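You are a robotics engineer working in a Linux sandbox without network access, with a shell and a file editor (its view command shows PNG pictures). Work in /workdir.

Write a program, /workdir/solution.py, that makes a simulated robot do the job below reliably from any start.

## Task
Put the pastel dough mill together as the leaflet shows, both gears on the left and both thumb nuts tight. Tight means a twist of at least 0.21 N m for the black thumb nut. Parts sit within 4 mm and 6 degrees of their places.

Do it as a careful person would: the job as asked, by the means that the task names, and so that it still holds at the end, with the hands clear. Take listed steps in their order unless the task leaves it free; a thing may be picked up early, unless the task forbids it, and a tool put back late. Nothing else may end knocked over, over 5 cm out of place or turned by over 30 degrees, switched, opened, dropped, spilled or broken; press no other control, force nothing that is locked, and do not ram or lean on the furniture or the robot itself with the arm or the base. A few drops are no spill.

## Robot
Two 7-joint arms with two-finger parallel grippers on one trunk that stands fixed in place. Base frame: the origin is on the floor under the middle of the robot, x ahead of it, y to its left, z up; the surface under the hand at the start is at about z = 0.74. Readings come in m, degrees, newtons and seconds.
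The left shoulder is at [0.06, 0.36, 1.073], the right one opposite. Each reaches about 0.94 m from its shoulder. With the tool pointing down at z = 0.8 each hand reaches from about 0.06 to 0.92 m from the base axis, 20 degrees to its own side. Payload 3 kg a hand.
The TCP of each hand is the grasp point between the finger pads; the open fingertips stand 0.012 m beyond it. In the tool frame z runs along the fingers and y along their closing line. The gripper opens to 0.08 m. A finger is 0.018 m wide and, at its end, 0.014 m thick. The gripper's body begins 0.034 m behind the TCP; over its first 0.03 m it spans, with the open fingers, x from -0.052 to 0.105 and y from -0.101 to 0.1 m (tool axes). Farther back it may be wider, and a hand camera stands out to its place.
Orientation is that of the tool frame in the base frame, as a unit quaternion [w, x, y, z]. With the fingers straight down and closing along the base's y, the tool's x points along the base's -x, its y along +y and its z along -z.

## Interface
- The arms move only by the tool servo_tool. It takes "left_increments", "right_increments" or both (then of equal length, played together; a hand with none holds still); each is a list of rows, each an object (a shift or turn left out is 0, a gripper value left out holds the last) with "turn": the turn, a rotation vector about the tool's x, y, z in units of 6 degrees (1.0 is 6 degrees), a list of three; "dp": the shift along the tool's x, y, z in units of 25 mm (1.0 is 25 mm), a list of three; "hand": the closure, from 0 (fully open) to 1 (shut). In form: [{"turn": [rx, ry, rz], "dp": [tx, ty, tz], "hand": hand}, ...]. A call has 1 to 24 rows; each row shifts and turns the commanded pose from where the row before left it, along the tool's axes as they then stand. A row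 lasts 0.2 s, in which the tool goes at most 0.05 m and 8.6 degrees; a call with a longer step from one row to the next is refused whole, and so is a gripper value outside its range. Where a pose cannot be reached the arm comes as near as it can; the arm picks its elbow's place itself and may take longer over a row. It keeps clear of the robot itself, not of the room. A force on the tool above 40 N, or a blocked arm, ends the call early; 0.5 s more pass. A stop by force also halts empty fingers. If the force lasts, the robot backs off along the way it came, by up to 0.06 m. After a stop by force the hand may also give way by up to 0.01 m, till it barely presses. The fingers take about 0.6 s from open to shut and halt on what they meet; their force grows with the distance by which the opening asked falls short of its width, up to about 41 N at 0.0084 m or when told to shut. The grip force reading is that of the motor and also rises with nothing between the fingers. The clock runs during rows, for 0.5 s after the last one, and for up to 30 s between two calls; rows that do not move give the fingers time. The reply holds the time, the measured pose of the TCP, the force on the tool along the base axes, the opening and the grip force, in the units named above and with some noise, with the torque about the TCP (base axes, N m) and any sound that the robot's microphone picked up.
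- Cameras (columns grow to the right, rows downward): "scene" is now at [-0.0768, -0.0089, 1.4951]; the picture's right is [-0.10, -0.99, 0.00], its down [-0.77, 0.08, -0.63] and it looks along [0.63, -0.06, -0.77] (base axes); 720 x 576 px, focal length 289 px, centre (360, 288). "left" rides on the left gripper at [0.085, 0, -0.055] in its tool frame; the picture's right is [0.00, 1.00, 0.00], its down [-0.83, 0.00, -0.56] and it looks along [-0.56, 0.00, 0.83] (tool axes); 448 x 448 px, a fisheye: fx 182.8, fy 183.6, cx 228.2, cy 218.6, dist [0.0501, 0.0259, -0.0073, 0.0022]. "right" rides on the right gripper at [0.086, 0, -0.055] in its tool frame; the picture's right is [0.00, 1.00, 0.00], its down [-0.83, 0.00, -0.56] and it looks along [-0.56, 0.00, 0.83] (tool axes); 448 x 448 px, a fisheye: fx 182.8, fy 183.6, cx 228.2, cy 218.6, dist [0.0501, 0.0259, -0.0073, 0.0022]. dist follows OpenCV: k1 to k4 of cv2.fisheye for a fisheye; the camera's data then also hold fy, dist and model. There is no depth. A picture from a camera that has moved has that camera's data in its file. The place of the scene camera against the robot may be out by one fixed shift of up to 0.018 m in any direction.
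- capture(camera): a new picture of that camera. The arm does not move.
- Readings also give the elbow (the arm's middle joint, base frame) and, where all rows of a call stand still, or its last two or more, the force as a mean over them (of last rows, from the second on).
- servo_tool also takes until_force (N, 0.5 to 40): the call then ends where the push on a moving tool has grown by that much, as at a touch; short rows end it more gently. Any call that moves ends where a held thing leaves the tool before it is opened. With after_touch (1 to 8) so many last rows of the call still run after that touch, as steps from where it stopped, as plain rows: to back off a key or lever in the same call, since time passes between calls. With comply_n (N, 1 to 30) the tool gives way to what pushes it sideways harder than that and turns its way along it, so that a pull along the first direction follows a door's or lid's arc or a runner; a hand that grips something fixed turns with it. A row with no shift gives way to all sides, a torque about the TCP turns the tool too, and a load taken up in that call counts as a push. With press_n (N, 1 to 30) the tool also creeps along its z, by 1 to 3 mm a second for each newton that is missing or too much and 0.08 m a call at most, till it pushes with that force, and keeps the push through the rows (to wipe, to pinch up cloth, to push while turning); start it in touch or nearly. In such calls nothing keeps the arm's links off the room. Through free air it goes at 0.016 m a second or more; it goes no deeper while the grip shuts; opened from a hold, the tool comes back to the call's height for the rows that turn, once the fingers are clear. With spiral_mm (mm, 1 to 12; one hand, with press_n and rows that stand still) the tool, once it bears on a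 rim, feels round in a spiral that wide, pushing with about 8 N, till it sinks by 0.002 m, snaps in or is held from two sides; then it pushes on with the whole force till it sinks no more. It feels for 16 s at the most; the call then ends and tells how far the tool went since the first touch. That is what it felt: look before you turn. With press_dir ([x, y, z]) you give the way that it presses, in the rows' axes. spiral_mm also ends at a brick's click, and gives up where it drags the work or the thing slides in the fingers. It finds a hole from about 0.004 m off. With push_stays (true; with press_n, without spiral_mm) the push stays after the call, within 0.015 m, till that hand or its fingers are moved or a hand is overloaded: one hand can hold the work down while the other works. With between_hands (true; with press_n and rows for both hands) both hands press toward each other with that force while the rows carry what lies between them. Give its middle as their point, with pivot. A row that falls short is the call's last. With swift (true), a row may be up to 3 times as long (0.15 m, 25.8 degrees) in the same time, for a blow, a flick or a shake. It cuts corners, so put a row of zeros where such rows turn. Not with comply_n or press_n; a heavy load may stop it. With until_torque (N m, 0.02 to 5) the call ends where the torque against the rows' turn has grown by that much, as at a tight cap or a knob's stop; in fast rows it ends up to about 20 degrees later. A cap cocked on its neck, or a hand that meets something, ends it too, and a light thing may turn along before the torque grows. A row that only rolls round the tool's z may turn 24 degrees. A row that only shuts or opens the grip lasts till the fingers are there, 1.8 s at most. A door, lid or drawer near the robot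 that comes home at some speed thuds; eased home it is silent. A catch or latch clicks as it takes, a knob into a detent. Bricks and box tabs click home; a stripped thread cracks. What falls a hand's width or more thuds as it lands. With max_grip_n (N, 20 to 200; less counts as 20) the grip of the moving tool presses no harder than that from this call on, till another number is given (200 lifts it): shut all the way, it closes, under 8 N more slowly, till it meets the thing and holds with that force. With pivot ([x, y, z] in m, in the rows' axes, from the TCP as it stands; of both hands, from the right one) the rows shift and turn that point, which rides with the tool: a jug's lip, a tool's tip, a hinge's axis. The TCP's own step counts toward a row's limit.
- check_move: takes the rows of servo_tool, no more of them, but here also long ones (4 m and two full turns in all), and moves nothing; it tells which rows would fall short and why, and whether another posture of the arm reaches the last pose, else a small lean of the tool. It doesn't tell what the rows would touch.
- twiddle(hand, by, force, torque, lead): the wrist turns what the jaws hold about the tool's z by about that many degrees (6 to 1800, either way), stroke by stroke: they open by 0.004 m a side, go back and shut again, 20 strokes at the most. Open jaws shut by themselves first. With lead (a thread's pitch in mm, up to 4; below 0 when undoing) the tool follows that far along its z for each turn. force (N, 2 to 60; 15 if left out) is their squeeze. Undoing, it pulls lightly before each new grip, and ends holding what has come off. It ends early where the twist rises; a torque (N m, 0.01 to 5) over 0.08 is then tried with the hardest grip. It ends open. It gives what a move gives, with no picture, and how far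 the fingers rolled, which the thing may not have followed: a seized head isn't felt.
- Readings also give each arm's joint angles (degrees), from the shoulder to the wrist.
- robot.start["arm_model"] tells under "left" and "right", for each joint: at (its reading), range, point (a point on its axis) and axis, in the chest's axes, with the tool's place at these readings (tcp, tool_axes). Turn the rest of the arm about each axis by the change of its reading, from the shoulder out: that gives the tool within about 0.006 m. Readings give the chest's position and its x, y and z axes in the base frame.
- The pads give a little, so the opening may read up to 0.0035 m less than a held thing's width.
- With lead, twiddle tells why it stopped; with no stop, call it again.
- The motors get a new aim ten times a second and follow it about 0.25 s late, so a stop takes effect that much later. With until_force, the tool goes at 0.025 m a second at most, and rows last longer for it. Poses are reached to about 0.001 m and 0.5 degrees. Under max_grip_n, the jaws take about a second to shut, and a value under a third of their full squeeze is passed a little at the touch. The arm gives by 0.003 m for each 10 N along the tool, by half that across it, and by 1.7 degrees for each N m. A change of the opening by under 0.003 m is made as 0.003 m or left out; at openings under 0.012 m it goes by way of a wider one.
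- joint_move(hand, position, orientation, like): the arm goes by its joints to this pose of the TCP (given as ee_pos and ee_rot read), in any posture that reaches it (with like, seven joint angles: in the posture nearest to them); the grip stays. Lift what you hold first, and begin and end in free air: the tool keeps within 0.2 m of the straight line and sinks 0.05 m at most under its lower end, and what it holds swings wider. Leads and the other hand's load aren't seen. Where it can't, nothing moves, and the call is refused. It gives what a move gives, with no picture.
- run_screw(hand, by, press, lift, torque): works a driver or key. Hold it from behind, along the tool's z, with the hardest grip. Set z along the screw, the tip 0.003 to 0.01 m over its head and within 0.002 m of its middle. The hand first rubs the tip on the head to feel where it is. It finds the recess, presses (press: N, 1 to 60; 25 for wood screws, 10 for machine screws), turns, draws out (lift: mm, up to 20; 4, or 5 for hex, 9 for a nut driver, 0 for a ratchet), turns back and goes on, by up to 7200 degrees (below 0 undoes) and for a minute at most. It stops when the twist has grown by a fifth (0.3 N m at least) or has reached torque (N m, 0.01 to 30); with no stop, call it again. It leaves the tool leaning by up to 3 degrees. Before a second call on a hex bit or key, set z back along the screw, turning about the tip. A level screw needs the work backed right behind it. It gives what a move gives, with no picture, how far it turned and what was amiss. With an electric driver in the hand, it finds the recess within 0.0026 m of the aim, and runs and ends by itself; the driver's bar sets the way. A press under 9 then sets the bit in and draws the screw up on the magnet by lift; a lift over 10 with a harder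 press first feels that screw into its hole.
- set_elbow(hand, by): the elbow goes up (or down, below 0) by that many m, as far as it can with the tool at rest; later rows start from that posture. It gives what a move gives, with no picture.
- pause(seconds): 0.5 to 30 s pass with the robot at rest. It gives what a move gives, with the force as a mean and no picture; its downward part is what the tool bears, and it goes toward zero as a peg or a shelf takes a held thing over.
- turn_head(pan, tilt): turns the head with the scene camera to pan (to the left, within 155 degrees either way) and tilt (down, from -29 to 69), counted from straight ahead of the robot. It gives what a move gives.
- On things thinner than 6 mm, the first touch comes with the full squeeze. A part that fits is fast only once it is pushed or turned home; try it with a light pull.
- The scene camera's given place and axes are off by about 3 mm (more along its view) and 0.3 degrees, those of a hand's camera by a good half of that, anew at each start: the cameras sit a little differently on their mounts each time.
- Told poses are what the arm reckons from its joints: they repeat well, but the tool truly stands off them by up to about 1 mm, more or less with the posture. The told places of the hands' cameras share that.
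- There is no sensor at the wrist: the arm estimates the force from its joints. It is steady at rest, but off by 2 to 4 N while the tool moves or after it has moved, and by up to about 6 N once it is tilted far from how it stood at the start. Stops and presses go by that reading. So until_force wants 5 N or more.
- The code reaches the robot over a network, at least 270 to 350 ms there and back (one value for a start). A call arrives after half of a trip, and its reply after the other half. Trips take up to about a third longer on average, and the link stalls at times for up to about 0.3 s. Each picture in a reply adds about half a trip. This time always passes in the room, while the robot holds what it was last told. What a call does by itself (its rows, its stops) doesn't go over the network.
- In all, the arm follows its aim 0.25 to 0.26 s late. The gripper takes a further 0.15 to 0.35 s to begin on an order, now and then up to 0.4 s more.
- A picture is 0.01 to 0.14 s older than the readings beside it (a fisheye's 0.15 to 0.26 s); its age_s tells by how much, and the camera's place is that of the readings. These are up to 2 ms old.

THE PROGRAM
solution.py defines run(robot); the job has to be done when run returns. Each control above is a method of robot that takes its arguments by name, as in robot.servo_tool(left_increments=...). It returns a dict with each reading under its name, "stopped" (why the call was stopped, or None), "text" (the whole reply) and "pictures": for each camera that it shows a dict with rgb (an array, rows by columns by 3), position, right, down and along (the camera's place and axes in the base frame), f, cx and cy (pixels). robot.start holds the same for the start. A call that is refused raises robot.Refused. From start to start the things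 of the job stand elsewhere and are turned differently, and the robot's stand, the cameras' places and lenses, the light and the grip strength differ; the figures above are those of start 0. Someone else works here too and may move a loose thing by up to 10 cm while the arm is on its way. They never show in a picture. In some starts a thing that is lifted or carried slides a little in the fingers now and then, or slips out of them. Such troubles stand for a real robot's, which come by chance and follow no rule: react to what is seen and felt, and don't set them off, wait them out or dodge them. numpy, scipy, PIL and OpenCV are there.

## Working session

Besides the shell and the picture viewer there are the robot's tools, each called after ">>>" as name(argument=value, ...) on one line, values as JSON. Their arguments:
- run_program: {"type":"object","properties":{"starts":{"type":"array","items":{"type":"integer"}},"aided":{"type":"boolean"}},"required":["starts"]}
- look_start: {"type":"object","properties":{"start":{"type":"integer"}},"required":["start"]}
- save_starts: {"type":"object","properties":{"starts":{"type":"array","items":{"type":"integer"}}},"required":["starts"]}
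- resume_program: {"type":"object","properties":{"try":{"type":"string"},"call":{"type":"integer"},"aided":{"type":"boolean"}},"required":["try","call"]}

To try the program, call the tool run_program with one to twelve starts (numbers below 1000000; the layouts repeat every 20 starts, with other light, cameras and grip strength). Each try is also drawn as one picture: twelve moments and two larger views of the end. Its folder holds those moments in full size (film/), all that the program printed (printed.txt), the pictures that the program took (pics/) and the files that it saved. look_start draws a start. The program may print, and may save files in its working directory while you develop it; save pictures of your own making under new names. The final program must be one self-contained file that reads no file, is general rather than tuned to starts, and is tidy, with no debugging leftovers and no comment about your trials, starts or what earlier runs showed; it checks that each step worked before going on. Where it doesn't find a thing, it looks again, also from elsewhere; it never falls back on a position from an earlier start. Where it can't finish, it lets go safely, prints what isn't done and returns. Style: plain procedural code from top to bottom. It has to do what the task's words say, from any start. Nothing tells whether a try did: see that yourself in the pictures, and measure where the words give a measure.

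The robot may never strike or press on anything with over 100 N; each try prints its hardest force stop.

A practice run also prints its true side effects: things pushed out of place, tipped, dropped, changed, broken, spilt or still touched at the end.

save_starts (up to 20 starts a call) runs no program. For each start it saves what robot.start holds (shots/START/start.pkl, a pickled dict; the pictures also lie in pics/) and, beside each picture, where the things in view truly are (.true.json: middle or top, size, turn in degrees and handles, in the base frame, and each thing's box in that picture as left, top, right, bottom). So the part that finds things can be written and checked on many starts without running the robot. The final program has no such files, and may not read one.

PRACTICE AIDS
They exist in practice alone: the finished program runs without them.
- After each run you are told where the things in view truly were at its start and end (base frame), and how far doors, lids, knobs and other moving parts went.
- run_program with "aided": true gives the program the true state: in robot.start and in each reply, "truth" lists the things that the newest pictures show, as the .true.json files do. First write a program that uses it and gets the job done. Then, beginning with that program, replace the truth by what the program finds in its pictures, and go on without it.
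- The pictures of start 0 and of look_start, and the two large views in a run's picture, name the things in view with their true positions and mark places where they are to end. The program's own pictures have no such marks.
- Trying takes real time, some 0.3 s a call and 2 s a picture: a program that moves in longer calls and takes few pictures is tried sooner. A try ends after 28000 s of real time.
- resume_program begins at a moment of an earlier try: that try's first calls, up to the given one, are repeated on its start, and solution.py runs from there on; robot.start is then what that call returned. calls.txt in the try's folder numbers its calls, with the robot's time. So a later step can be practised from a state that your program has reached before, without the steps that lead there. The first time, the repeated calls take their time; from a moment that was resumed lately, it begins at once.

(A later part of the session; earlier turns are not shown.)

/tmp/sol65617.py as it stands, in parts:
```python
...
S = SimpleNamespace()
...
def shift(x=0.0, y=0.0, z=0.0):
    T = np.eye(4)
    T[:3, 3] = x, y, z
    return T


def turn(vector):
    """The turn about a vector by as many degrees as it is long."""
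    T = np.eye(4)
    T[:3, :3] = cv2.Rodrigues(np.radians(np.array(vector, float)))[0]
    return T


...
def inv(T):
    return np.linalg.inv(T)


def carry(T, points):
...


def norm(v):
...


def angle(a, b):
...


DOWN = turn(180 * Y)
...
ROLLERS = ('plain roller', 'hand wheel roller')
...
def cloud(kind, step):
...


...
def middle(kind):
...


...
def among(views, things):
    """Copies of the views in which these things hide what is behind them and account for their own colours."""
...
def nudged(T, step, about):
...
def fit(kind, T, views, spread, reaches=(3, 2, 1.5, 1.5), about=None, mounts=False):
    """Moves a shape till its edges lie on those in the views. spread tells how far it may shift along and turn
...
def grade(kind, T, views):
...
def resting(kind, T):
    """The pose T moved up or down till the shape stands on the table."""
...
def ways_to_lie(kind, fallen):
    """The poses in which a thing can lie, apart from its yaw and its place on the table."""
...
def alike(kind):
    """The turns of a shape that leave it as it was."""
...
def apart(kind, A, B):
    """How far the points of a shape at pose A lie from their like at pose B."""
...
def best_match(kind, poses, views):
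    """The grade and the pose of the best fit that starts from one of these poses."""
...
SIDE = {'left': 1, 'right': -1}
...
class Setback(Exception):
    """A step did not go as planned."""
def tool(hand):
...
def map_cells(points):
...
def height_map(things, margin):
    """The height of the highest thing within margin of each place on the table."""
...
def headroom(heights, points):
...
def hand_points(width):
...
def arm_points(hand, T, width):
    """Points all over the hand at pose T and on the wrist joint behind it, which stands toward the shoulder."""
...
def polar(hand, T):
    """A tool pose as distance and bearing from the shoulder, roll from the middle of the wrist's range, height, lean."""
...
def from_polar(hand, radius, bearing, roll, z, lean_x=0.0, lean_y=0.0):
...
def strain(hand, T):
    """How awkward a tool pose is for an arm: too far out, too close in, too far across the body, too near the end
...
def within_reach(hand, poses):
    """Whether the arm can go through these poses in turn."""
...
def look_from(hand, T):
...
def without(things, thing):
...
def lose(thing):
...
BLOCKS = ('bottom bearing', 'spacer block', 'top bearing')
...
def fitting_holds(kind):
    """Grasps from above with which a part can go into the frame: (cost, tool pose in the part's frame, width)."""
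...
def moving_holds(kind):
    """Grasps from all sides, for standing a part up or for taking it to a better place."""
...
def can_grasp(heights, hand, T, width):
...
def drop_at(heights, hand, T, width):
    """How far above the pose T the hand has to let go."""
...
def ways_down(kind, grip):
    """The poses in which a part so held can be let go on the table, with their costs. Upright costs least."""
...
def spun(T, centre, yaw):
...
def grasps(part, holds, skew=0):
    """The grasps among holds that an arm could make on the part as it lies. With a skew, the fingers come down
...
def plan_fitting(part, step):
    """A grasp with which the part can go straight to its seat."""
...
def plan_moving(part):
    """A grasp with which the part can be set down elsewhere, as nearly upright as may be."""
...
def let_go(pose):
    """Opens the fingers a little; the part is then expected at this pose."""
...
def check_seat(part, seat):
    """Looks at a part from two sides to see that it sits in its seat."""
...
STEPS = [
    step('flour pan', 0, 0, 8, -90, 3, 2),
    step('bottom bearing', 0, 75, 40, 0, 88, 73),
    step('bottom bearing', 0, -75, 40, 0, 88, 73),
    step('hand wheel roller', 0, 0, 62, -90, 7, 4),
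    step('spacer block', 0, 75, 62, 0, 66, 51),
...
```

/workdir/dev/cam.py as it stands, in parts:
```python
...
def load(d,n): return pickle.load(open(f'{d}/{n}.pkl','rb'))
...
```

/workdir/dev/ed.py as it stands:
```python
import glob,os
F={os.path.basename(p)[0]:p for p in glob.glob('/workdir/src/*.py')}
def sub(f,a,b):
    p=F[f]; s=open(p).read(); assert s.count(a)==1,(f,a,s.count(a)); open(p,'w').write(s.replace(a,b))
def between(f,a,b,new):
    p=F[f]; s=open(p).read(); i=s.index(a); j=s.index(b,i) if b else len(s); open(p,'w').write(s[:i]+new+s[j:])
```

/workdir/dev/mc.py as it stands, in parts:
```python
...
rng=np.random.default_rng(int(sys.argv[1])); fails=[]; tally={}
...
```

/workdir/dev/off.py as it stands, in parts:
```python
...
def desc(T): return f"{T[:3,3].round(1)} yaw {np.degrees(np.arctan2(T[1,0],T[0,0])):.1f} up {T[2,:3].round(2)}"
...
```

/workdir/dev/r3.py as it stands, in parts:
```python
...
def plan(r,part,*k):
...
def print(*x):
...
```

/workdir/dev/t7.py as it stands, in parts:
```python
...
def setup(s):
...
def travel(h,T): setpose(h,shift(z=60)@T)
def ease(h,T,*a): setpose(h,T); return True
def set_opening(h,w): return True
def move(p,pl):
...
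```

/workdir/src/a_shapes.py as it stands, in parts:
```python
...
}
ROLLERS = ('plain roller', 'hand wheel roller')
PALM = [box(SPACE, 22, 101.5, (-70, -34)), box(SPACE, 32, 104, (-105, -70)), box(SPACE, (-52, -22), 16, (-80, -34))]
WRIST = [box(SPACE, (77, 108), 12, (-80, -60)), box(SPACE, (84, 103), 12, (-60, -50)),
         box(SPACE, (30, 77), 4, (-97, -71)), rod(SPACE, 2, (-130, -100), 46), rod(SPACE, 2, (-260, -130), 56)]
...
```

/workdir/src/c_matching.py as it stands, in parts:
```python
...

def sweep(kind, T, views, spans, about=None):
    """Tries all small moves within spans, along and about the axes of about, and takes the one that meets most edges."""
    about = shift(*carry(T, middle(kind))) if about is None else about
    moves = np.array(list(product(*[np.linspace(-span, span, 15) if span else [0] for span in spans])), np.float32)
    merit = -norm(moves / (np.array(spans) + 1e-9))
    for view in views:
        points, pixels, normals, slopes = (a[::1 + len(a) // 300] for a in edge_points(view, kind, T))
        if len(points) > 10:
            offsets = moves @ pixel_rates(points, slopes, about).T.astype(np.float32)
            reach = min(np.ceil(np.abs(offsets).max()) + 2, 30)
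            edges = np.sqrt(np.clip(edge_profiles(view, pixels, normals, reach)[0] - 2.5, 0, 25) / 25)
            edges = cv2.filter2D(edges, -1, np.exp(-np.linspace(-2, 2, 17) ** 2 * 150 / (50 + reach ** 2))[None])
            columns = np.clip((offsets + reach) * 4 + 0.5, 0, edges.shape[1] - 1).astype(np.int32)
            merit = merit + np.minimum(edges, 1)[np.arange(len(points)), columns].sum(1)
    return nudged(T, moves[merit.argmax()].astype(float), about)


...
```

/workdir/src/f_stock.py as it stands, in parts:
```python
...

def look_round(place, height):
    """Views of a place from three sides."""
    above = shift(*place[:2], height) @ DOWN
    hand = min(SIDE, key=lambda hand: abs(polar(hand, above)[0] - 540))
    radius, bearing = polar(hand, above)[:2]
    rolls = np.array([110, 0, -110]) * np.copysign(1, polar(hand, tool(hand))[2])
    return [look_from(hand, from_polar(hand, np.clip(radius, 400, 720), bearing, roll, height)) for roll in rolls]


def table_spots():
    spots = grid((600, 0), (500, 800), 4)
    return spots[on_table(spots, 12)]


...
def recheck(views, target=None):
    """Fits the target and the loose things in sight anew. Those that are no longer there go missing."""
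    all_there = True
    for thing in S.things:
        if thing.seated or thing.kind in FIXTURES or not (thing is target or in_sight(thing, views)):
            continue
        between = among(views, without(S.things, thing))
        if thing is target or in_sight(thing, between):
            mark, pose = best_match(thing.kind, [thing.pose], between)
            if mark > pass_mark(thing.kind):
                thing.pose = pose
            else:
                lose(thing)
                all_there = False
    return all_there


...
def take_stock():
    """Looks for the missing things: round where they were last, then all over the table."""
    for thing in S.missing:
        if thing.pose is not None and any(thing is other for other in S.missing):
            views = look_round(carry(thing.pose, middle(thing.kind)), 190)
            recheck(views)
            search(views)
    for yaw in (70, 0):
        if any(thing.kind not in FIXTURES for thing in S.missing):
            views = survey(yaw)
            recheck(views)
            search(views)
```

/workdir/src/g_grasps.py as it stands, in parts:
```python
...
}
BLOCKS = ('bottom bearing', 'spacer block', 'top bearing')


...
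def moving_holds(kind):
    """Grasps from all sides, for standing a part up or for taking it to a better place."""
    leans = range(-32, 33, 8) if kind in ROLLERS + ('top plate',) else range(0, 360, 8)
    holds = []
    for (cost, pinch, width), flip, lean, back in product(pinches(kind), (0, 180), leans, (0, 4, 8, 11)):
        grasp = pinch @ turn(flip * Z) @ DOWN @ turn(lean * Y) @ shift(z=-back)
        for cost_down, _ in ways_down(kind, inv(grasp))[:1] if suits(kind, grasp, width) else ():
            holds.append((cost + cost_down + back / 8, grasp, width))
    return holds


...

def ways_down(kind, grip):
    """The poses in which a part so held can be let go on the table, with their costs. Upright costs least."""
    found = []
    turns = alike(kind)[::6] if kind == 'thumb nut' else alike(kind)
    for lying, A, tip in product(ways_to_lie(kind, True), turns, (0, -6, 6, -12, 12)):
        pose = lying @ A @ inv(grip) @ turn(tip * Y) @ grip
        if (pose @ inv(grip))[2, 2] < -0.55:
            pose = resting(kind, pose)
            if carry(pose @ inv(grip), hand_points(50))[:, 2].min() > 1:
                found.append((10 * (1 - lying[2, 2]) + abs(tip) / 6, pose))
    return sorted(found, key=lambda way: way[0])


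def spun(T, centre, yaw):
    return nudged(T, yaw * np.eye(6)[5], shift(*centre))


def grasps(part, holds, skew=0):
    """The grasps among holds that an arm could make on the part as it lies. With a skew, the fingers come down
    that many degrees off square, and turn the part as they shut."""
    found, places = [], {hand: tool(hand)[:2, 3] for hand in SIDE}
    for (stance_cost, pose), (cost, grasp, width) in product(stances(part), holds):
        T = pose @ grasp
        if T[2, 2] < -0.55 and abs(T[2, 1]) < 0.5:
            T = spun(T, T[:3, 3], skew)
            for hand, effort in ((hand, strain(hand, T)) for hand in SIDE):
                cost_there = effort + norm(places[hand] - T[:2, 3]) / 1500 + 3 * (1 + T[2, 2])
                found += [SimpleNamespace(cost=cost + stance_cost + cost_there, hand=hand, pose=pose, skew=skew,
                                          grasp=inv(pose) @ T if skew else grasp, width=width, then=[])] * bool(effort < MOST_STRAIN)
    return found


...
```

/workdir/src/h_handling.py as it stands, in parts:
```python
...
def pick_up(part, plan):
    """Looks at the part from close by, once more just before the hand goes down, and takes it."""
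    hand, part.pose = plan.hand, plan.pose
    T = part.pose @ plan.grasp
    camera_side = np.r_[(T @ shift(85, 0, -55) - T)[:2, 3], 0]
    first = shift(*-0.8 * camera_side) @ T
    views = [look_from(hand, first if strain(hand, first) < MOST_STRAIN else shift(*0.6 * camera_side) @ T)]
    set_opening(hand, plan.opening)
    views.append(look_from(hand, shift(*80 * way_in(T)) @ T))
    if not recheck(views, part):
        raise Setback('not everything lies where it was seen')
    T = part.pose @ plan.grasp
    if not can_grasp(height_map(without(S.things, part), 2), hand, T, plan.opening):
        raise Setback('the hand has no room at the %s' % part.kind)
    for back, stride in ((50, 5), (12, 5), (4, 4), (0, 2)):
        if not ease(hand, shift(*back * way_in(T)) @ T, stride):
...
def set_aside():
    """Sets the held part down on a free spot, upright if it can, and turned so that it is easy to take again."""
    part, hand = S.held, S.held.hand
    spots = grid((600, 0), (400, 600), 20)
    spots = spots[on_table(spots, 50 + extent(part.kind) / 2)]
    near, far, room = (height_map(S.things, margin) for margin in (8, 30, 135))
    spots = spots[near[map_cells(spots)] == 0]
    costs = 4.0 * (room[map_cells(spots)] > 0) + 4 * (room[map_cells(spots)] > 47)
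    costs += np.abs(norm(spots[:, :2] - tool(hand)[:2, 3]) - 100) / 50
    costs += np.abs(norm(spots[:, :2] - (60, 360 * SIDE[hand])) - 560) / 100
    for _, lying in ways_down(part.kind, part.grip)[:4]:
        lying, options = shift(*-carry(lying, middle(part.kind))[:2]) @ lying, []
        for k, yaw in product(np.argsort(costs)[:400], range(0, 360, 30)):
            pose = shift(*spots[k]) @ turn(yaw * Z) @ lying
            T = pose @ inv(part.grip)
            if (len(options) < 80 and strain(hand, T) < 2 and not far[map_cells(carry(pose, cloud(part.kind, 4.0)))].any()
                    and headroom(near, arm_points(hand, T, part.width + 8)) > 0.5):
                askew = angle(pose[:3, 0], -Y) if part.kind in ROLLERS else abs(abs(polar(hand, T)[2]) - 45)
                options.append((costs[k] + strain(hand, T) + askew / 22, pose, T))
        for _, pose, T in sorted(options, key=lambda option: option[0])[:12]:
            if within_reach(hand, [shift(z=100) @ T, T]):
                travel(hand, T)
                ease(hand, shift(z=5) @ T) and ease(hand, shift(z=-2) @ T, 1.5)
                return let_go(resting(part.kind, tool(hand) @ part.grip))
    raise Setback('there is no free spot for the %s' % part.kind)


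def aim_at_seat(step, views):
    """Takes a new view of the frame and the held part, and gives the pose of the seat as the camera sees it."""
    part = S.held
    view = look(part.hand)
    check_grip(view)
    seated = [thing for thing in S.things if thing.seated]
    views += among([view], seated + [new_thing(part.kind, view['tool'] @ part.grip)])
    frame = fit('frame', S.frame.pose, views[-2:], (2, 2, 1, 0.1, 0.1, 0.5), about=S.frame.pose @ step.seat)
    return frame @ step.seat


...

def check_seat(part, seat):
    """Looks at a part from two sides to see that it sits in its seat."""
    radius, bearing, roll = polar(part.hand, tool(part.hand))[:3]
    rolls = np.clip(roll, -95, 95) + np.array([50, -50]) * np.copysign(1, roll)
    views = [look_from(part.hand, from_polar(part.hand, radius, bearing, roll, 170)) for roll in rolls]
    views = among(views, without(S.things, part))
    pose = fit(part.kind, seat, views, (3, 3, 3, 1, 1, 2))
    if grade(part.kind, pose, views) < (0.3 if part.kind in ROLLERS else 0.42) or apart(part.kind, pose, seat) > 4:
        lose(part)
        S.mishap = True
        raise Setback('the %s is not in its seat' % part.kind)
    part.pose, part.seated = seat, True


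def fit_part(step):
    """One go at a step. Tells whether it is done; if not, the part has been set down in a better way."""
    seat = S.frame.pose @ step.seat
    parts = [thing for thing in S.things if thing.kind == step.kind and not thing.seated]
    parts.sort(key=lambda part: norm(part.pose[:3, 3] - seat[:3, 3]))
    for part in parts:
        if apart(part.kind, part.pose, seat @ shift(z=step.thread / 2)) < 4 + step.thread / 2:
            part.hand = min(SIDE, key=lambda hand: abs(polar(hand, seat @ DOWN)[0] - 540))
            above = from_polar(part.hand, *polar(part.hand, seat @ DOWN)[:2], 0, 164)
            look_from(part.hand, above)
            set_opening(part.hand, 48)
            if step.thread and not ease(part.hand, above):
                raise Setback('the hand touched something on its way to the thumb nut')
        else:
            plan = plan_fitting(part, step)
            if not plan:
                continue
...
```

View /workdir/viz/a.png

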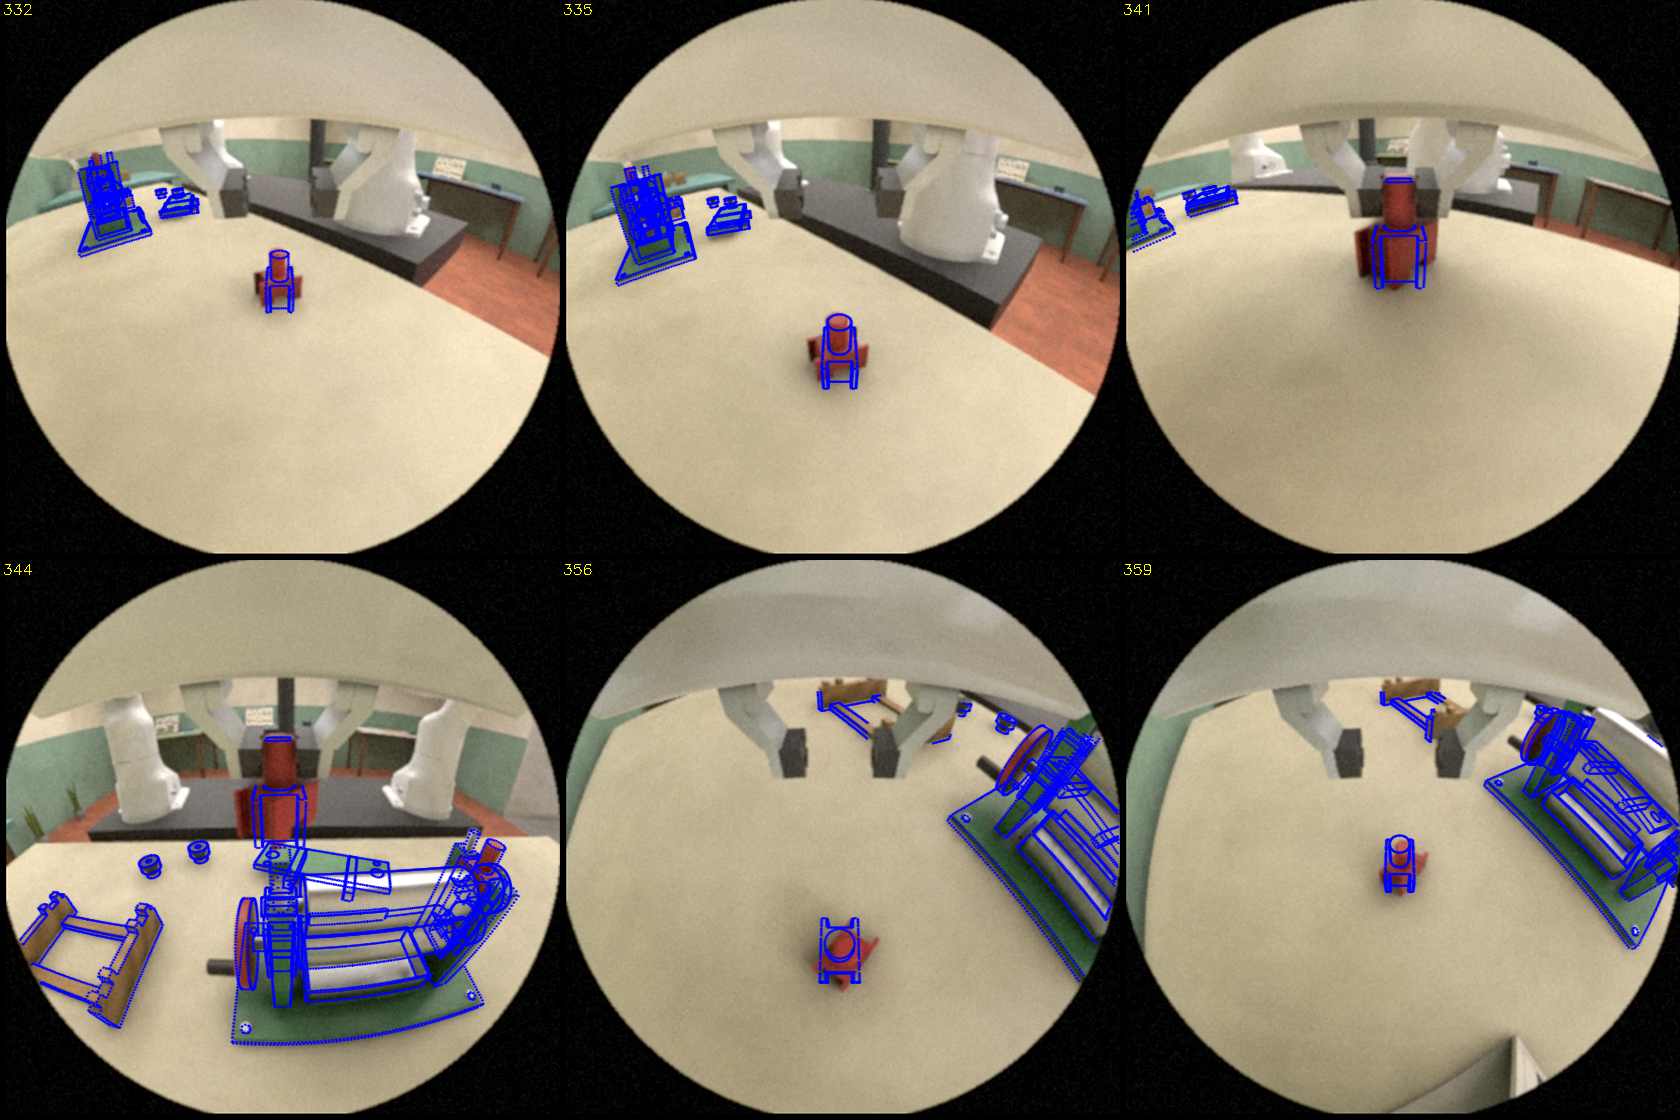

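```bash
cd /workdir && python3 - <<'EOF'
exec(open('/workdir/dev/ed.py').read())
# spun moves next to nudged
sub('g','''def spun(T, centre, yaw):
    return nudged(T, yaw * np.eye(6)[5], shift(*centre))


''','')
sub('c','''def sweep(kind''','''def spun(T, centre, yaw):
    return nudged(T, yaw * np.eye(6)[5], shift(*centre))


def sweep(kind''')
sub('f','''            mark, pose = best_match(thing.kind, [thing.pose], between)
''','''            centre = carry(thing.pose, middle(thing.kind))
            yaws = (0, 36, -36, 72, -72) if thing.kind in BLOCKS else (0,)
            mark, pose = best_match(thing.kind, [spun(thing.pose, centre, yaw) for yaw in yaws], between)
''')
sub('g',"BLOCKS = ('bottom bearing', 'spacer block', 'top bearing')\n",'')
sub('a',"ROLLERS = ('plain roller', 'hand wheel roller')\n","ROLLERS = ('plain roller', 'hand wheel roller')\nBLOCKS = ('bottom bearing', 'spacer block', 'top bearing')\n")
between('f','def look_round','def table_spots','''def nearer_hand(place):
    return min(SIDE, key=lambda hand: abs(polar(hand, shift(*place) @ DOWN)[0] - 540))


def look_round(hand, place, height):
    """Views of a place from three sides."""
    radius, bearing = polar(hand, shift(*place) @ DOWN)[:2]
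    rolls = np.array([110, 0, -110]) * np.copysign(1, polar(hand, tool(hand))[2])
    return [look_from(hand, from_polar(hand, np.clip(radius, 400, 720), bearing, roll, height)) for roll in rolls]


''')
sub('f','''            views = look_round(carry(thing.pose, middle(thing.kind)), 190)
''','''            place = carry(thing.pose, middle(thing.kind))
            views = look_round(nearer_hand(place), place, 190)
''')
between('g','def ways_down','def grasps','''def ways_down(kind, grip):
    """The ways to let go of a part so held: (cost, its pose in the fingers, its pose at rest). Upright costs least."""
    found = []
    turns = alike(kind)[::6] if kind == 'thumb nut' else alike(kind)
    for lying, A, tip in product(ways_to_lie(kind, True), turns, (0, -6, 6, -12, 12)):
        at_rest = shift(*-carry(lying @ A, middle(kind))[:2]) @ lying @ A
        pose = turn(tip * (at_rest @ inv(grip))[:3, 1]) @ at_rest
        if (pose @ inv(grip))[2, 2] < -0.55:
            pose = resting(kind, pose)
            if carry(pose @ inv(grip), hand_points(50))[:, 2].min() > 1:
                found.append((10 * (1 - lying[2, 2]) + abs(tip) / 6, pose, at_rest))
    return sorted(found, key=lambda way: way[0])


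''')
sub('g',"        for cost_down, _ in ways_down(","        for cost_down, _, _ in ways_down(")
between('h','    """Looks at the part from close by','    set_opening(hand, plan.opening)','''    """Looks at the part from its side and again just before the hand goes down, and takes it."""
    hand, part.pose = plan.hand, plan.pose
    T = part.pose @ plan.grasp
    views = [look_from(hand, T @ turn(np.copysign(90, polar(hand, T)[2]) * Z))]
''')
between('h','    for _, lying in ways_down(part.kind, part.grip)[:4]:','def aim_at_seat','''    for _, lying, at_rest in ways_down(part.kind, part.grip)[:4]:
        options = []
        for k, yaw in product(np.argsort(costs)[:400], range(0, 360, 30)):
            place = shift(*spots[k]) @ turn(yaw * Z)
            pose = place @ lying
            T = pose @ inv(part.grip)
            if (len(options) < 80 and strain(hand, T) < 2
                    and not far[map_cells(carry(pose, cloud(part.kind, 4.0)))].any()
                    and headroom(near, arm_points(hand, T, part.width + 8)) > 0.5):
                askew = angle(pose[:3, 0], -Y) if part.kind in ROLLERS else abs(abs(polar(hand, T)[2]) - 45)
                options.append((costs[k] + strain(hand, T) + askew / 22, place, T))
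        for _, place, T in sorted(options, key=lambda option: option[0])[:12]:
            if within_reach(hand, [shift(z=100) @ T, T]):
                travel(hand, T)
                if ease(hand, shift(z=5) @ T):
                    ease(hand, shift(z=-2) @ T, 1.5)
                return let_go(place @ at_rest)
    raise Setback('there is no free spot for the %s' % part.kind)


''')
between('h','def check_seat','def fit_part','''def check_seat(part, seat):
    """Looks at a part from all round to see that it sits in its seat."""
    views = among(look_round(part.hand, seat[:3, 3], 170), without(S.things, part))
    pose = sweep(part.kind, seat, views, (4, 0, 4, 0, 4, 0), seat @ shift(*middle(part.kind)))
    part.pose = fit(part.kind, pose, views, (3, 3, 3, 1, 1, 2))
    if grade(part.kind, part.pose, views) < (0.3 if part.kind in ROLLERS else 0.42):
        lose(part)
        S.mishap = True
        raise Setback('the %s is not in its seat' % part.kind)
    if apart(part.kind, part.pose, seat) > 4:
        raise Setback('the %s sits askew' % part.kind)
    part.pose, part.seated = seat, True


''')
sub('h','''            part.hand = min(SIDE, key=lambda hand: abs(polar(hand, seat @ DOWN)[0] - 540))
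''','''            part.hand = nearer_hand(seat[:3, 3])
''')
EOF
python3 - <<'EOF'
exec(open('/workdir/dev/off.py').read())
for r in (100,-100,20):
    T=from_polar('left',500,0,r,100); print(r,polar('left',T@turn(np.copysign(90,r)*Z))[2])
EOF
cat dev/t7.py; cat dev/mc.py
```

```text
100 10.0
-100 -10.000000000000028
20 -70.0
exec(open('/workdir/dev/off.py').read())
def setpose(h,T):
    S.read[h+'_ee_pos']=(T[:3,3]+TABLE)/1000; S.read[h+'_ee_rot']=np.roll(Rotation.from_matrix(T[:3,:3]).as_quat(),1); S.read[h+'_width']=0.08
park=lambda h:None; within_reach=lambda h,p:True
lay=pickle.load(open('dev/layouts.pkl','rb'))
def setup(s):
    reset(); S.read={}; S.held=None; F,tr,S.table=lay[s%20]
    for h in SIDE: setpose(h,shift(400,620*SIDE[h],350)@DOWN)
    S.frame=new_thing('frame',F); S.things=[S.frame]+[new_thing(k,T if 'wheel' not in k or T[2,0]<0.2 else shift(*T[:2,3])@turn(94*Z)@ways_to_lie(k,False)[0]) for k,T in tr if k in SHAPES]
    return F
def travel(h,T): setpose(h,shift(z=60)@T)
def ease(h,T,*a): setpose(h,T); return True
def set_opening(h,w): return True
def move(p,pl):
    p.hand,p.width,p.grip=pl.hand,pl.width,inv(pl.grasp); S.things=without(S.things,p); S.held=p; setpose(pl.hand,pl.pose@pl.grasp); set_aside()
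if __name__=='__main__':
  for s in map(int,sys.argv[1:]):
    F=setup(s); out=[]; t0=time.time()
    for st in STEPS:
      for go in range(4):
        parts=sorted([t for t in S.things if t.kind==st.kind and not t.seated],key=lambda part: norm(part.pose[:3, 3] - (S.frame.pose @ st.seat)[:3, 3]))
        for p in parts:
            pl=plan_fitting(p,st)
            if pl: break
        if pl:
            T=pl.pose@pl.grasp
            if pl.cost>4: out.append(f"{st.kind[:5]}:{pl.hand[0]} c{pl.cost:.1f}"+(f" lean{angle(-Z,T[:3,2]):.0f}" if angle(-Z,T[:3,2])>5 else '')+(f" g{(pl.opening-pl.width)/2:.0f}" if pl.opening-pl.width<20 else ''))
            setpose(pl.hand,pl.then[0]); setpose(OTHER[pl.hand],shift(400,-620*SIDE[pl.hand],350)@DOWN); break
        pl=plan_moving(p); out.append(f"{st.kind[:5]}:MOVE {pl and (round(pl.cost,1),pl.width)}")
        if not pl: break
        move(p,pl)
      p.pose=F@st.seat; p.seated=True
    print(s,' '.join(out),'%.0fs'%(time.time()-t0),flush=True)
"""coverage of the planner for parts that fell somewhere near their place"""
__name__='x'
exec(open('/workdir/dev/t7.py').read())
rng=np.random.default_rng(int(sys.argv[1])); fails=[]; tally={}
t0=time.time()
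while time.time()-t0<float(sys.argv[2]):
    s=rng.choice(list(lay)); n=rng.integers(12); F=setup(s)
    for st in STEPS[:n]:
        p=[t for t in S.things if t.kind==st.kind and not t.seated][0]; p.pose=F@st.seat; p.seated=True
    st=STEPS[n]; ps=[t for t in S.things if t.kind==st.kind and not t.seated]; p=ps[0]
    H=height_map(without(S.things,p),2); W=ways_to_lie(p.kind,True)
    for _ in range(200):
        w=rng.integers(len(W)) if rng.random()<0.8 else 0
        T=shift(*(carry(p.pose,middle(p.kind))[:2]+rng.normal(0,45,2)))@turn(rng.uniform(0,360)*Z)@shift(*-carry(W[w],middle(p.kind))[:2])@W[w]
        pts=carry(T,cloud(p.kind,4.0))
        if not H[map_cells(pts)].any() and on_table(pts,3).all(): break
    else: continue
    p.pose=T; res=None; hist=[]
    for go in range(5):
        if plan_fitting(p,st): res=go; break
        pl=plan_moving(p)
        q=p
        if not pl:
            for q in sorted([t for t in S.things if t is not p and not t.seated and t.kind not in FIXTURES and gap(p,t)<90],key=lambda thing: -carry(thing.pose, cloud(thing.kind, 4.0))[:, 2].max()):
                pl=plan_moving(q)
                if pl: print('  blocker',q.kind,'for',p.kind); break
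        if not pl: res='none'; break
        if pl.skew: print('  skew',pl.skew,p.kind); pl.grasp=inv(spun(pl.pose,(pl.pose@pl.grasp)[:3,3],pl.skew))@pl.pose@pl.grasp
        try: move(q,pl)
        except Setback: res='spot'; break
        hist.append(float(round(p.pose[2,2],1)))
    tally.setdefault((p.kind[:9],int(w)),[]).append(res)
    if not isinstance(res,int): fails.append((s,n,T)); print('FAIL',res,s,n,p.kind,w,desc(T),hist,flush=True)
print(*[k[0][:5]+str(k[1])+':'+''.join(str(r)[0] for r in tally[k]) for k in sorted(tally)])
pickle.dump(fails,open('/tmp/fails%s.pkl'%sys.argv[1],'wb'))
```

```bash
cd /workdir && python3 - <<'EOF'
exec(open('/workdir/dev/ed.py').read())
sub('h','''    parts.sort(key=lambda part: norm(part.pose[:3, 3] - seat[:3, 3]))
''','''    parts.sort(key=lambda part: norm(part.pose[:3, 3] - seat[:3, 3]))
    parts = [part for part in parts if norm((part.pose - seat)[:2, 3]) < 15] or parts
''')
EOF
cat > /tmp/pan4.py <<'EOF'
__name__='x'
exec(open('/workdir/dev/t7.py').read())
for s in range(20):
    F=setup(s); st=STEPS[0]; p=[t for t in S.things if t.kind=='flour pan'][0]; o=[]
    for k in (1,-1):
        p.pose=F@st.seat@shift(2.5*k,0,2.6)@turn(-2.8*k*Y); pl=plan_fitting(p,st); o.append(pl and (pl.hand,round(pl.cost,1)))
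    print(s,o,end='; ')
EOF
python3 /tmp/pan4.py & python3 dev/t7.py $(seq 0 19) | cut -c1-150; wait; (python3 dev/mc.py 1 200 | grep -v '^  ' | cut -c1-900) & python3 dev/mc.py 2 200 | grep -v '^  '| cut -c1-900; wait
```

```text
0 [('right', np.float64(2.6)), ('right', np.float64(2.6))]; 1 [('right', np.float64(2.6)), ('right', np.float64(2.6))]; 2 [('right', np.float64(2.6)), ('left', np.float64(2.6))]; 3 [('right', np.float64(2.6)), ('left', np.float64(2.6))]; 4 [('right', np.float64(2.6)), ('left', np.float64(2.6))]; 5 [('left', np.float64(2.6)), ('left', np.float64(2.6))]; 6 [('left', np.float64(2.6)), ('left', np.float64(2.6))]; 7 [('left', np.float64(2.6)), ('left', np.float64(2.6))]; 8 [('left', np.float64(2.6)), ('left', np.float64(2.6))]; 9 [('right', np.float64(2.6)), ('left', np.float64(2.6))]; 10 [('right', np.float64(2.6)), ('right', np.float64(2.6))]; 11 [('right', np.float64(2.6)), ('left', np.float64(2.6))]; 12 [('right', np.float64(2.6)), ('right', np.float64(2.6))]; 13 [('right', np.float64(2.6)), ('right', np.float64(2.6))]; 14 [('right', np.float64(2.6)), ('right', np.float64(2.6))]; 15 [('right', np.float64(2.6)), ('right', np.float64(2.6))]; 16 [('left', np.float64(2.6)), ('left', np.float64(2.6))]; 17 [('left', np.float64(2.6)), ('left', np.float64(2.6))]; 18 [('right', np.float64(2.6)), ('right', np.float64(2.6))]; 19 [('right', np.float64(2.6)), ('right', np.float64(2.6))]; 0 hand :r c10.0 lean24 g8 9s
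1 botto:MOVE (np.float64(4.1), 36) hand :MOVE (np.float64(0.4), 40) 14s
2 botto:MOVE (np.float64(1.6), 36) top p:MOVE (np.float64(4.8), 58) 11s
3 botto:MOVE (np.float64(1.8), 21) hand :MOVE (np.float64(0.2), 40) top p:MOVE (np.float64(4.7), 58) 9s
4  3s
5 space:r c5.1 lean16 3s
6 botto:l c8.3 lean16 g8 2s
7 botto:MOVE (np.float64(4.4), 36) space:l c5.1 lean24 g8 5s
8 botto:MOVE (np.float64(3.2), 36) 5s
9 hand :r c4.2 lean16 2s
10 hand :MOVE (np.float64(0.1), 40) space:l c5.2 lean16 space:MOVE (np.float64(1.1), 36) 12s
11 botto:MOVE (np.float64(1.6), 36) hand :r c4.4 top p:MOVE (np.float64(5.6), 58) 7s
12 hand :r c7.2 lean12 2s
13 botto:MOVE (np.float64(1.9), 36) hand :r c6.6 lean12 5s
14 thumb:l c4.9 3s
15  3s
16 hand :MOVE (np.float64(0.5), 40) top b:l c4.3 lean24 5s
17 flour:MOVE (np.float64(4.3), 1.5) hand :r c5.8 lean24 24s
18 thumb:MOVE (np.float64(0.9), 31) thumb:r c4.5 7s
19 flour:MOVE (np.float64(1.8), 56) botto:r c4.3 thumb:l c4.5 5s
FAIL None 9 10 thumb nut 1 [ 455.7 -115.7   15.4] yaw 138.6 up [0. 1. 0.] [0.0, 0.0, 0.0, 0.0, 1.0]
FAIL none 7 10 thumb nut 2 [505.2 -84.   25. ] yaw -59.7 up [-0.  0. -1.] []
botto0:0100 botto1:1 botto2:12 botto3:22323 flour0:00000 flour1:11 flour3:22 hand 0:01001 plain0:00000001 space0:00000010010 space1:111111 space2:1 thumb0:00 thumb1:N112 thumb2:22n top b0:00000 top b1:111111 top b3:22 top b4:2 top b5:222
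FAIL None 19 11 thumb nut 1 [ 242.8 -334.    15.4] yaw -17.9 up [0. 1. 0.] [0.0, 0.0, 0.0, 0.0, 0.0]
FAIL None 14 2 bottom bearing 3 [488.4 155.   22. ] yaw 171.4 up [-0.  0. -1.] [0.0, 0.0, 0.0, 0.0, 0.0]
FAIL None 12 11 thumb nut 1 [ 296.9 -174.3   15.4] yaw -13.0 up [0. 1. 0.] [0.0, 0.0, 0.0, 0.0, 0.0]
botto0:101000 botto1:11 botto2:2 botto3:222322N flour0:000 flour3:23 hand 0:00000000000 plain0:0001100 space0:100000000 space1:1111 space2:111 thumb0:0000000 thumb1:2N1N thumb2:222 top b0:0000 top b2:11 top b3:2222 top b4:1 top b5:2 top p0:010
```

```bash
cd /workdir && cat > /tmp/mc2.py <<'EOF'
__name__='x'
exec(open('/workdir/dev/t7.py').read())
for s,n,T in pickle.load(open('/tmp/fails2.pkl','rb')):
    F=setup(s)
    for st in STEPS[:n]:
        p=[t for t in S.things if t.kind==st.kind and not t.seated][0]; p.pose=F@st.seat; p.seated=True
    st=STEPS[n]; p=[t for t in S.things if t.kind==st.kind and not t.seated][0]; p.pose=T
    for go in range(3):
        pl=plan_moving(p); G=pl.pose@pl.grasp
        print(p.kind,desc(p.pose),pl.hand,'cost %.1f'%pl.cost,'lean %.0f'%angle(-Z,G[:3,2]),[(round(c,1),round(angle(-Z,(a@pl.grasp)[:3,2]))) for c,a,b in ways_down(p.kind,inv(pl.grasp))[:5]])
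        move(p,pl)
EOF
python3 /tmp/mc2.py
```

```text
thumb nut [ 455.7 -115.7   15.4] yaw 138.6 up [0. 1. 0.] right cost 11.6 lean 22 [(np.float64(10.0), 22), (np.float64(11.0), 28), (np.float64(11.0), 16), (np.float64(12.0), 34), (np.float64(12.0), 10)]
thumb nut [ 749.2 -146.2   15.4] yaw 165.0 up [1. 0. 0.] right cost 10.1 lean 14 [(np.float64(10.0), 14), (np.float64(11.0), 20), (np.float64(11.0), 8), (np.float64(12.0), 26), (np.float64(12.0), 2)]
thumb nut [ 747.5 -240.    15.4] yaw 135.0 up [1. 0. 0.] right cost 10.0 lean 6 [(np.float64(10.0), 6), (np.float64(11.0), 12), (np.float64(11.0), 0), (np.float64(12.0), 18), (np.float64(12.0), 6)]Traceback (most recent call last):
  File "/tmp/mc2.py", line 9, in <module>
    pl=plan_moving(p); G=pl.pose@pl.grasp
                         ^^^^^^^
AttributeError: 'NoneType' object has no attribute 'pose'
```

```bash
cd /workdir && cat > /tmp/mc3.py <<'EOF'
__name__='x'
exec(open('/workdir/dev/t7.py').read())
F=setup(9); p=[t for t in S.things if t.kind=='thumb nut'][0]
S.things=[S.frame,p]
H=height_map([S.frame],9)
for yaw in range(0,360,30):
    p.pose=shift(650,-350)@turn(yaw*Z)@ways_to_lie(p.kind,True)[1]
    P=[q for q in grasps(p,moving_holds(p.kind)) if q.cost<10 and q.hand=='right']
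    ok=[q for q in P if can_grasp(H,q.hand,q.pose@q.grasp,51)]
    print(yaw,len(P),[(round(q.cost,1),round(angle(-Z,(q.pose@q.grasp)[:3,2])),round((q.pose@q.grasp)[2,0],1),round(polar('right',q.pose@q.grasp)[2])) for q in sorted(ok,key=lambda q:q.cost)][:5])
EOF
python3 /tmp/mc3.py | sed 's/np.float64//g'
```

```text
0 44 [((2.2), 34, (-0.6), 46), ((2.2), 34, (-0.6), 46), ((2.7), 34, (-0.6), 46), ((2.7), 34, (-0.6), 46), ((3.0), 26, (-0.4), 46)]
30 44 [((2.3), 34, (-0.6), 76), ((2.3), 34, (-0.6), 76), ((2.8), 34, (-0.6), 76), ((2.8), 34, (-0.6), 76), ((3.0), 26, (-0.4), 76)]
60 44 [((2.5), 34, (-0.6), 105), ((2.5), 34, (-0.6), 105), ((3.1), 26, (-0.4), 105), ((3.1), 26, (-0.4), 105), ((3.1), 34, (-0.6), 105)]
90 40 [((3.9), 34, (-0.6), 134), ((3.9), 34, (-0.6), 134), ((3.9), 26, (-0.4), 134), ((3.9), 26, (-0.4), 134), ((4.4), 26, (-0.4), 134)]
120 14 [((4.7), 42, (0.7), -17), ((4.7), 42, (0.7), -17), ((5.4), 42, (0.7), -17), ((5.4), 42, (0.7), -17), ((5.9), 42, (0.7), -17)]
150 14 [((3.4), 50, (0.8), 12), ((3.4), 50, (0.8), 12), ((3.5), 42, (0.7), 12), ((3.5), 42, (0.7), 12), ((3.8), 50, (0.8), 12)]
180 44 [((3.5), 42, (0.7), 42), ((3.5), 42, (0.7), 42), ((4.4), 42, (0.7), 42), ((4.4), 42, (0.7), 42), ((5.5), 34, (-0.6), -138)]
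210 44 [((2.3), 34, (-0.6), -108), ((2.3), 34, (-0.6), -108), ((2.8), 34, (-0.6), -108), ((2.8), 34, (-0.6), -108), ((3.1), 26, (-0.4), -108)]
240 44 [((2.3), 34, (-0.6), -77), ((2.3), 34, (-0.6), -77), ((2.8), 34, (-0.6), -77), ((2.8), 34, (-0.6), -77), ((3.0), 26, (-0.4), -77)]
270 44 [((2.2), 34, (-0.6), -46), ((2.2), 34, (-0.6), -46), ((2.7), 34, (-0.6), -46), ((2.7), 34, (-0.6), -46), ((3.0), 26, (-0.4), -46)]
300 30 [((2.2), 34, (-0.6), -15), ((2.2), 34, (-0.6), -15), ((2.7), 34, (-0.6), -15), ((2.7), 34, (-0.6), -15), ((3.0), 26, (-0.4), -15)]
330 44 [((2.2), 34, (-0.6), 16), ((2.2), 34, (-0.6), 16), ((2.7), 34, (-0.6), 16), ((2.7), 34, (-0.6), 16), ((3.0), 26, (-0.4), 16)]
```

```bash
cd /workdir && python3 - <<'EOF'
exec(open('/workdir/dev/ed.py').read())
sub('h',"abs(abs(polar(hand, T)[2]) - 45)","abs(polar(hand, T)[2] + 45 * SIDE[hand])")
sub('h',"- 560) / 100","- 560) / 70")
s=open('dev/mc.py').read()
s=s.replace("n=rng.integers(12);","n=rng.choice([0,1,2,2,4,5,7,8,10,10,11,11]);").replace("w=rng.integers(len(W)) if rng.random()<0.8 else 0","w=rng.integers(1,len(W))")
open('dev/mc.py','w').write(s)
EOF
(python3 dev/mc.py 1 500 | grep -v '^  ' | cut -c1-900) & python3 dev/mc.py 2 500 | grep -v '^  '| cut -c1-900; wait
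```

```text
FAIL None 0 0 flour pan 2 [374.  334.9  28. ] yaw 7.7 up [0. 1. 0.] [1.0, 1.0, 1.0, 1.0, 1.0]
FAIL none 13 8 top bearing 3 [667.2 123.6  30.4] yaw 103.2 up [-0.82  0.   -0.57] []
botto1:1121122112 botto2:3223122222 botto3:2322222222 flour1:11 flour2:2N11 flour3:2 space1:2111111111122 space2:11211111211112121111 thumb1:1111213121111111121122111 thumb2:222222222222222222222322222222 top b1:121 top b2:1122112 top b3:2n222 top b4:111 top b5:22222
FAIL none 10 10 thumb nut 1 [ 353.9 -253.9   15.4] yaw 47.6 up [0. 1. 0.] []
botto1:21222211211212122 botto2:1221211321 botto3:32223222322233 flour1:11111 flour2:11 flour3:222 space1:11211111111111 space2:111111212111111111 thumb1:1111112111211111112n1 thumb2:222223222222222222222222222222 top b1:12111 top b2:1 top b3:223 top b4:121212 top b5:222
```

```bash
cd /workdir && cat > /tmp/mc2.py <<'EOF'
__name__='x'
exec(open('/workdir/dev/t7.py').read())
for s,n,T in pickle.load(open('/tmp/fails1.pkl','rb'))[:1]:
    F=setup(s)
    st=STEPS[n]; p=[t for t in S.things if t.kind==st.kind and not t.seated][0]; p.pose=T
    for go in range(4):
        pl=plan_moving(p); G=pl.pose@pl.grasp
        print(p.kind,desc(p.pose),pl.hand,'cost %.1f'%pl.cost,'lean %.0f'%angle(-Z,G[:3,2]),pl.width,len(grasps(p,fitting_holds(p.kind))),bool(plan_fitting(p,st)))
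        move(p,pl)
    print(desc(F))
EOF
python3 /tmp/mc2.py
```

```text
flour pan [374.  334.9  28. ] yaw 7.7 up [0. 1. 0.] right cost 6.4 lean 42 1.5 0 False
flour pan [480. 300.   0.] yaw 150.0 up [0. 0. 1.] left cost 2.2 lean 0 56 62 False
flour pan [580. 520.   0.] yaw 120.0 up [0. 0. 1.] left cost 0.5 lean 0 56 76 False
flour pan [460. 520.   0.] yaw 120.0 up [0. 0. 1.] left cost 0.5 lean 0 56 80 False
[557.6 -49.   -0. ] yaw -0.0 up [0. 0. 1.]
```

```bash
cd /workdir && cat >> /tmp/mc2.py <<'EOF'
    tight=height_map(without(S.things,p),2)
    print([(h[1][:3,3].round().tolist(),round(drop_at(tight,'left',F@st.seat@h[1],56),1),round(strain('left',F@st.seat@h[1]),1)) for h in fitting_holds(p.kind) if h[0]<2.1])
    print([(t.kind,t.pose[:3,3].round().tolist()) for t in S.things])
EOF
python3 /tmp/mc2.py | tail -2 | sed 's/np.float..//g'
```

```text
[([-14.0, 0.0, 20.0], (9.2), (0.0)), ([14.0, -0.0, 20.0], 0, (12.0)), ([-14.0, 0.0, 20.0], (11.9), (0.0)), ([14.0, -0.0, 20.0], (15.3), (12.8)), ([-14.0, 0.0, 20.0], (31.9), (0.0)), ([14.0, -0.0, 20.0], (31.9), (11.1)), ([-20.0, 0.0, 20.0], (9.2), (0.0)), ([20.0, -0.0, 20.0], 0, (12.1)), ([-20.0, 0.0, 20.0], (25.2), (0.0)), ([20.0, -0.0, 20.0], (25.2), (13.0)), ([-20.0, 0.0, 20.0], (7.7), (0.0)), ([20.0, -0.0, 20.0], 0, (11.3)), ([-26.0, 0.0, 20.0], (9.3), (0.0)), ([26.0, -0.0, 20.0], (2.0), (12.3))]
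[('frame', [558.0, -49.0, -0.0]), ('bottom bearing', [490.0, 195.0, 0.0]), ('bottom bearing', [546.0, 167.0, 0.0]), ('hand wheel roller', [669.0, -116.0, 28.0]), ('spacer block', [401.0, 182.0, 0.0]), ('spacer block', [521.0, 374.0, 0.0]), ('plain roller', [472.0, -300.0, 40.0]), ('top bearing', [632.0, 180.0, 0.0]), ('top bearing', [599.0, 286.0, 0.0]), ('top plate', [429.0, -52.0, 14.0]), ('thumb nut', [391.0, -190.0, 0.0]), ('thumb nut', [369.0, -409.0, 0.0]), ('leaflet', [700.0, 293.0, 5.0]), ('plate rest', [429.0, -52.0, 0.0]), ('roller rest', [512.0, -293.0, 0.0]), ('flour pan', [560.0, 520.0, 0.0])]
```

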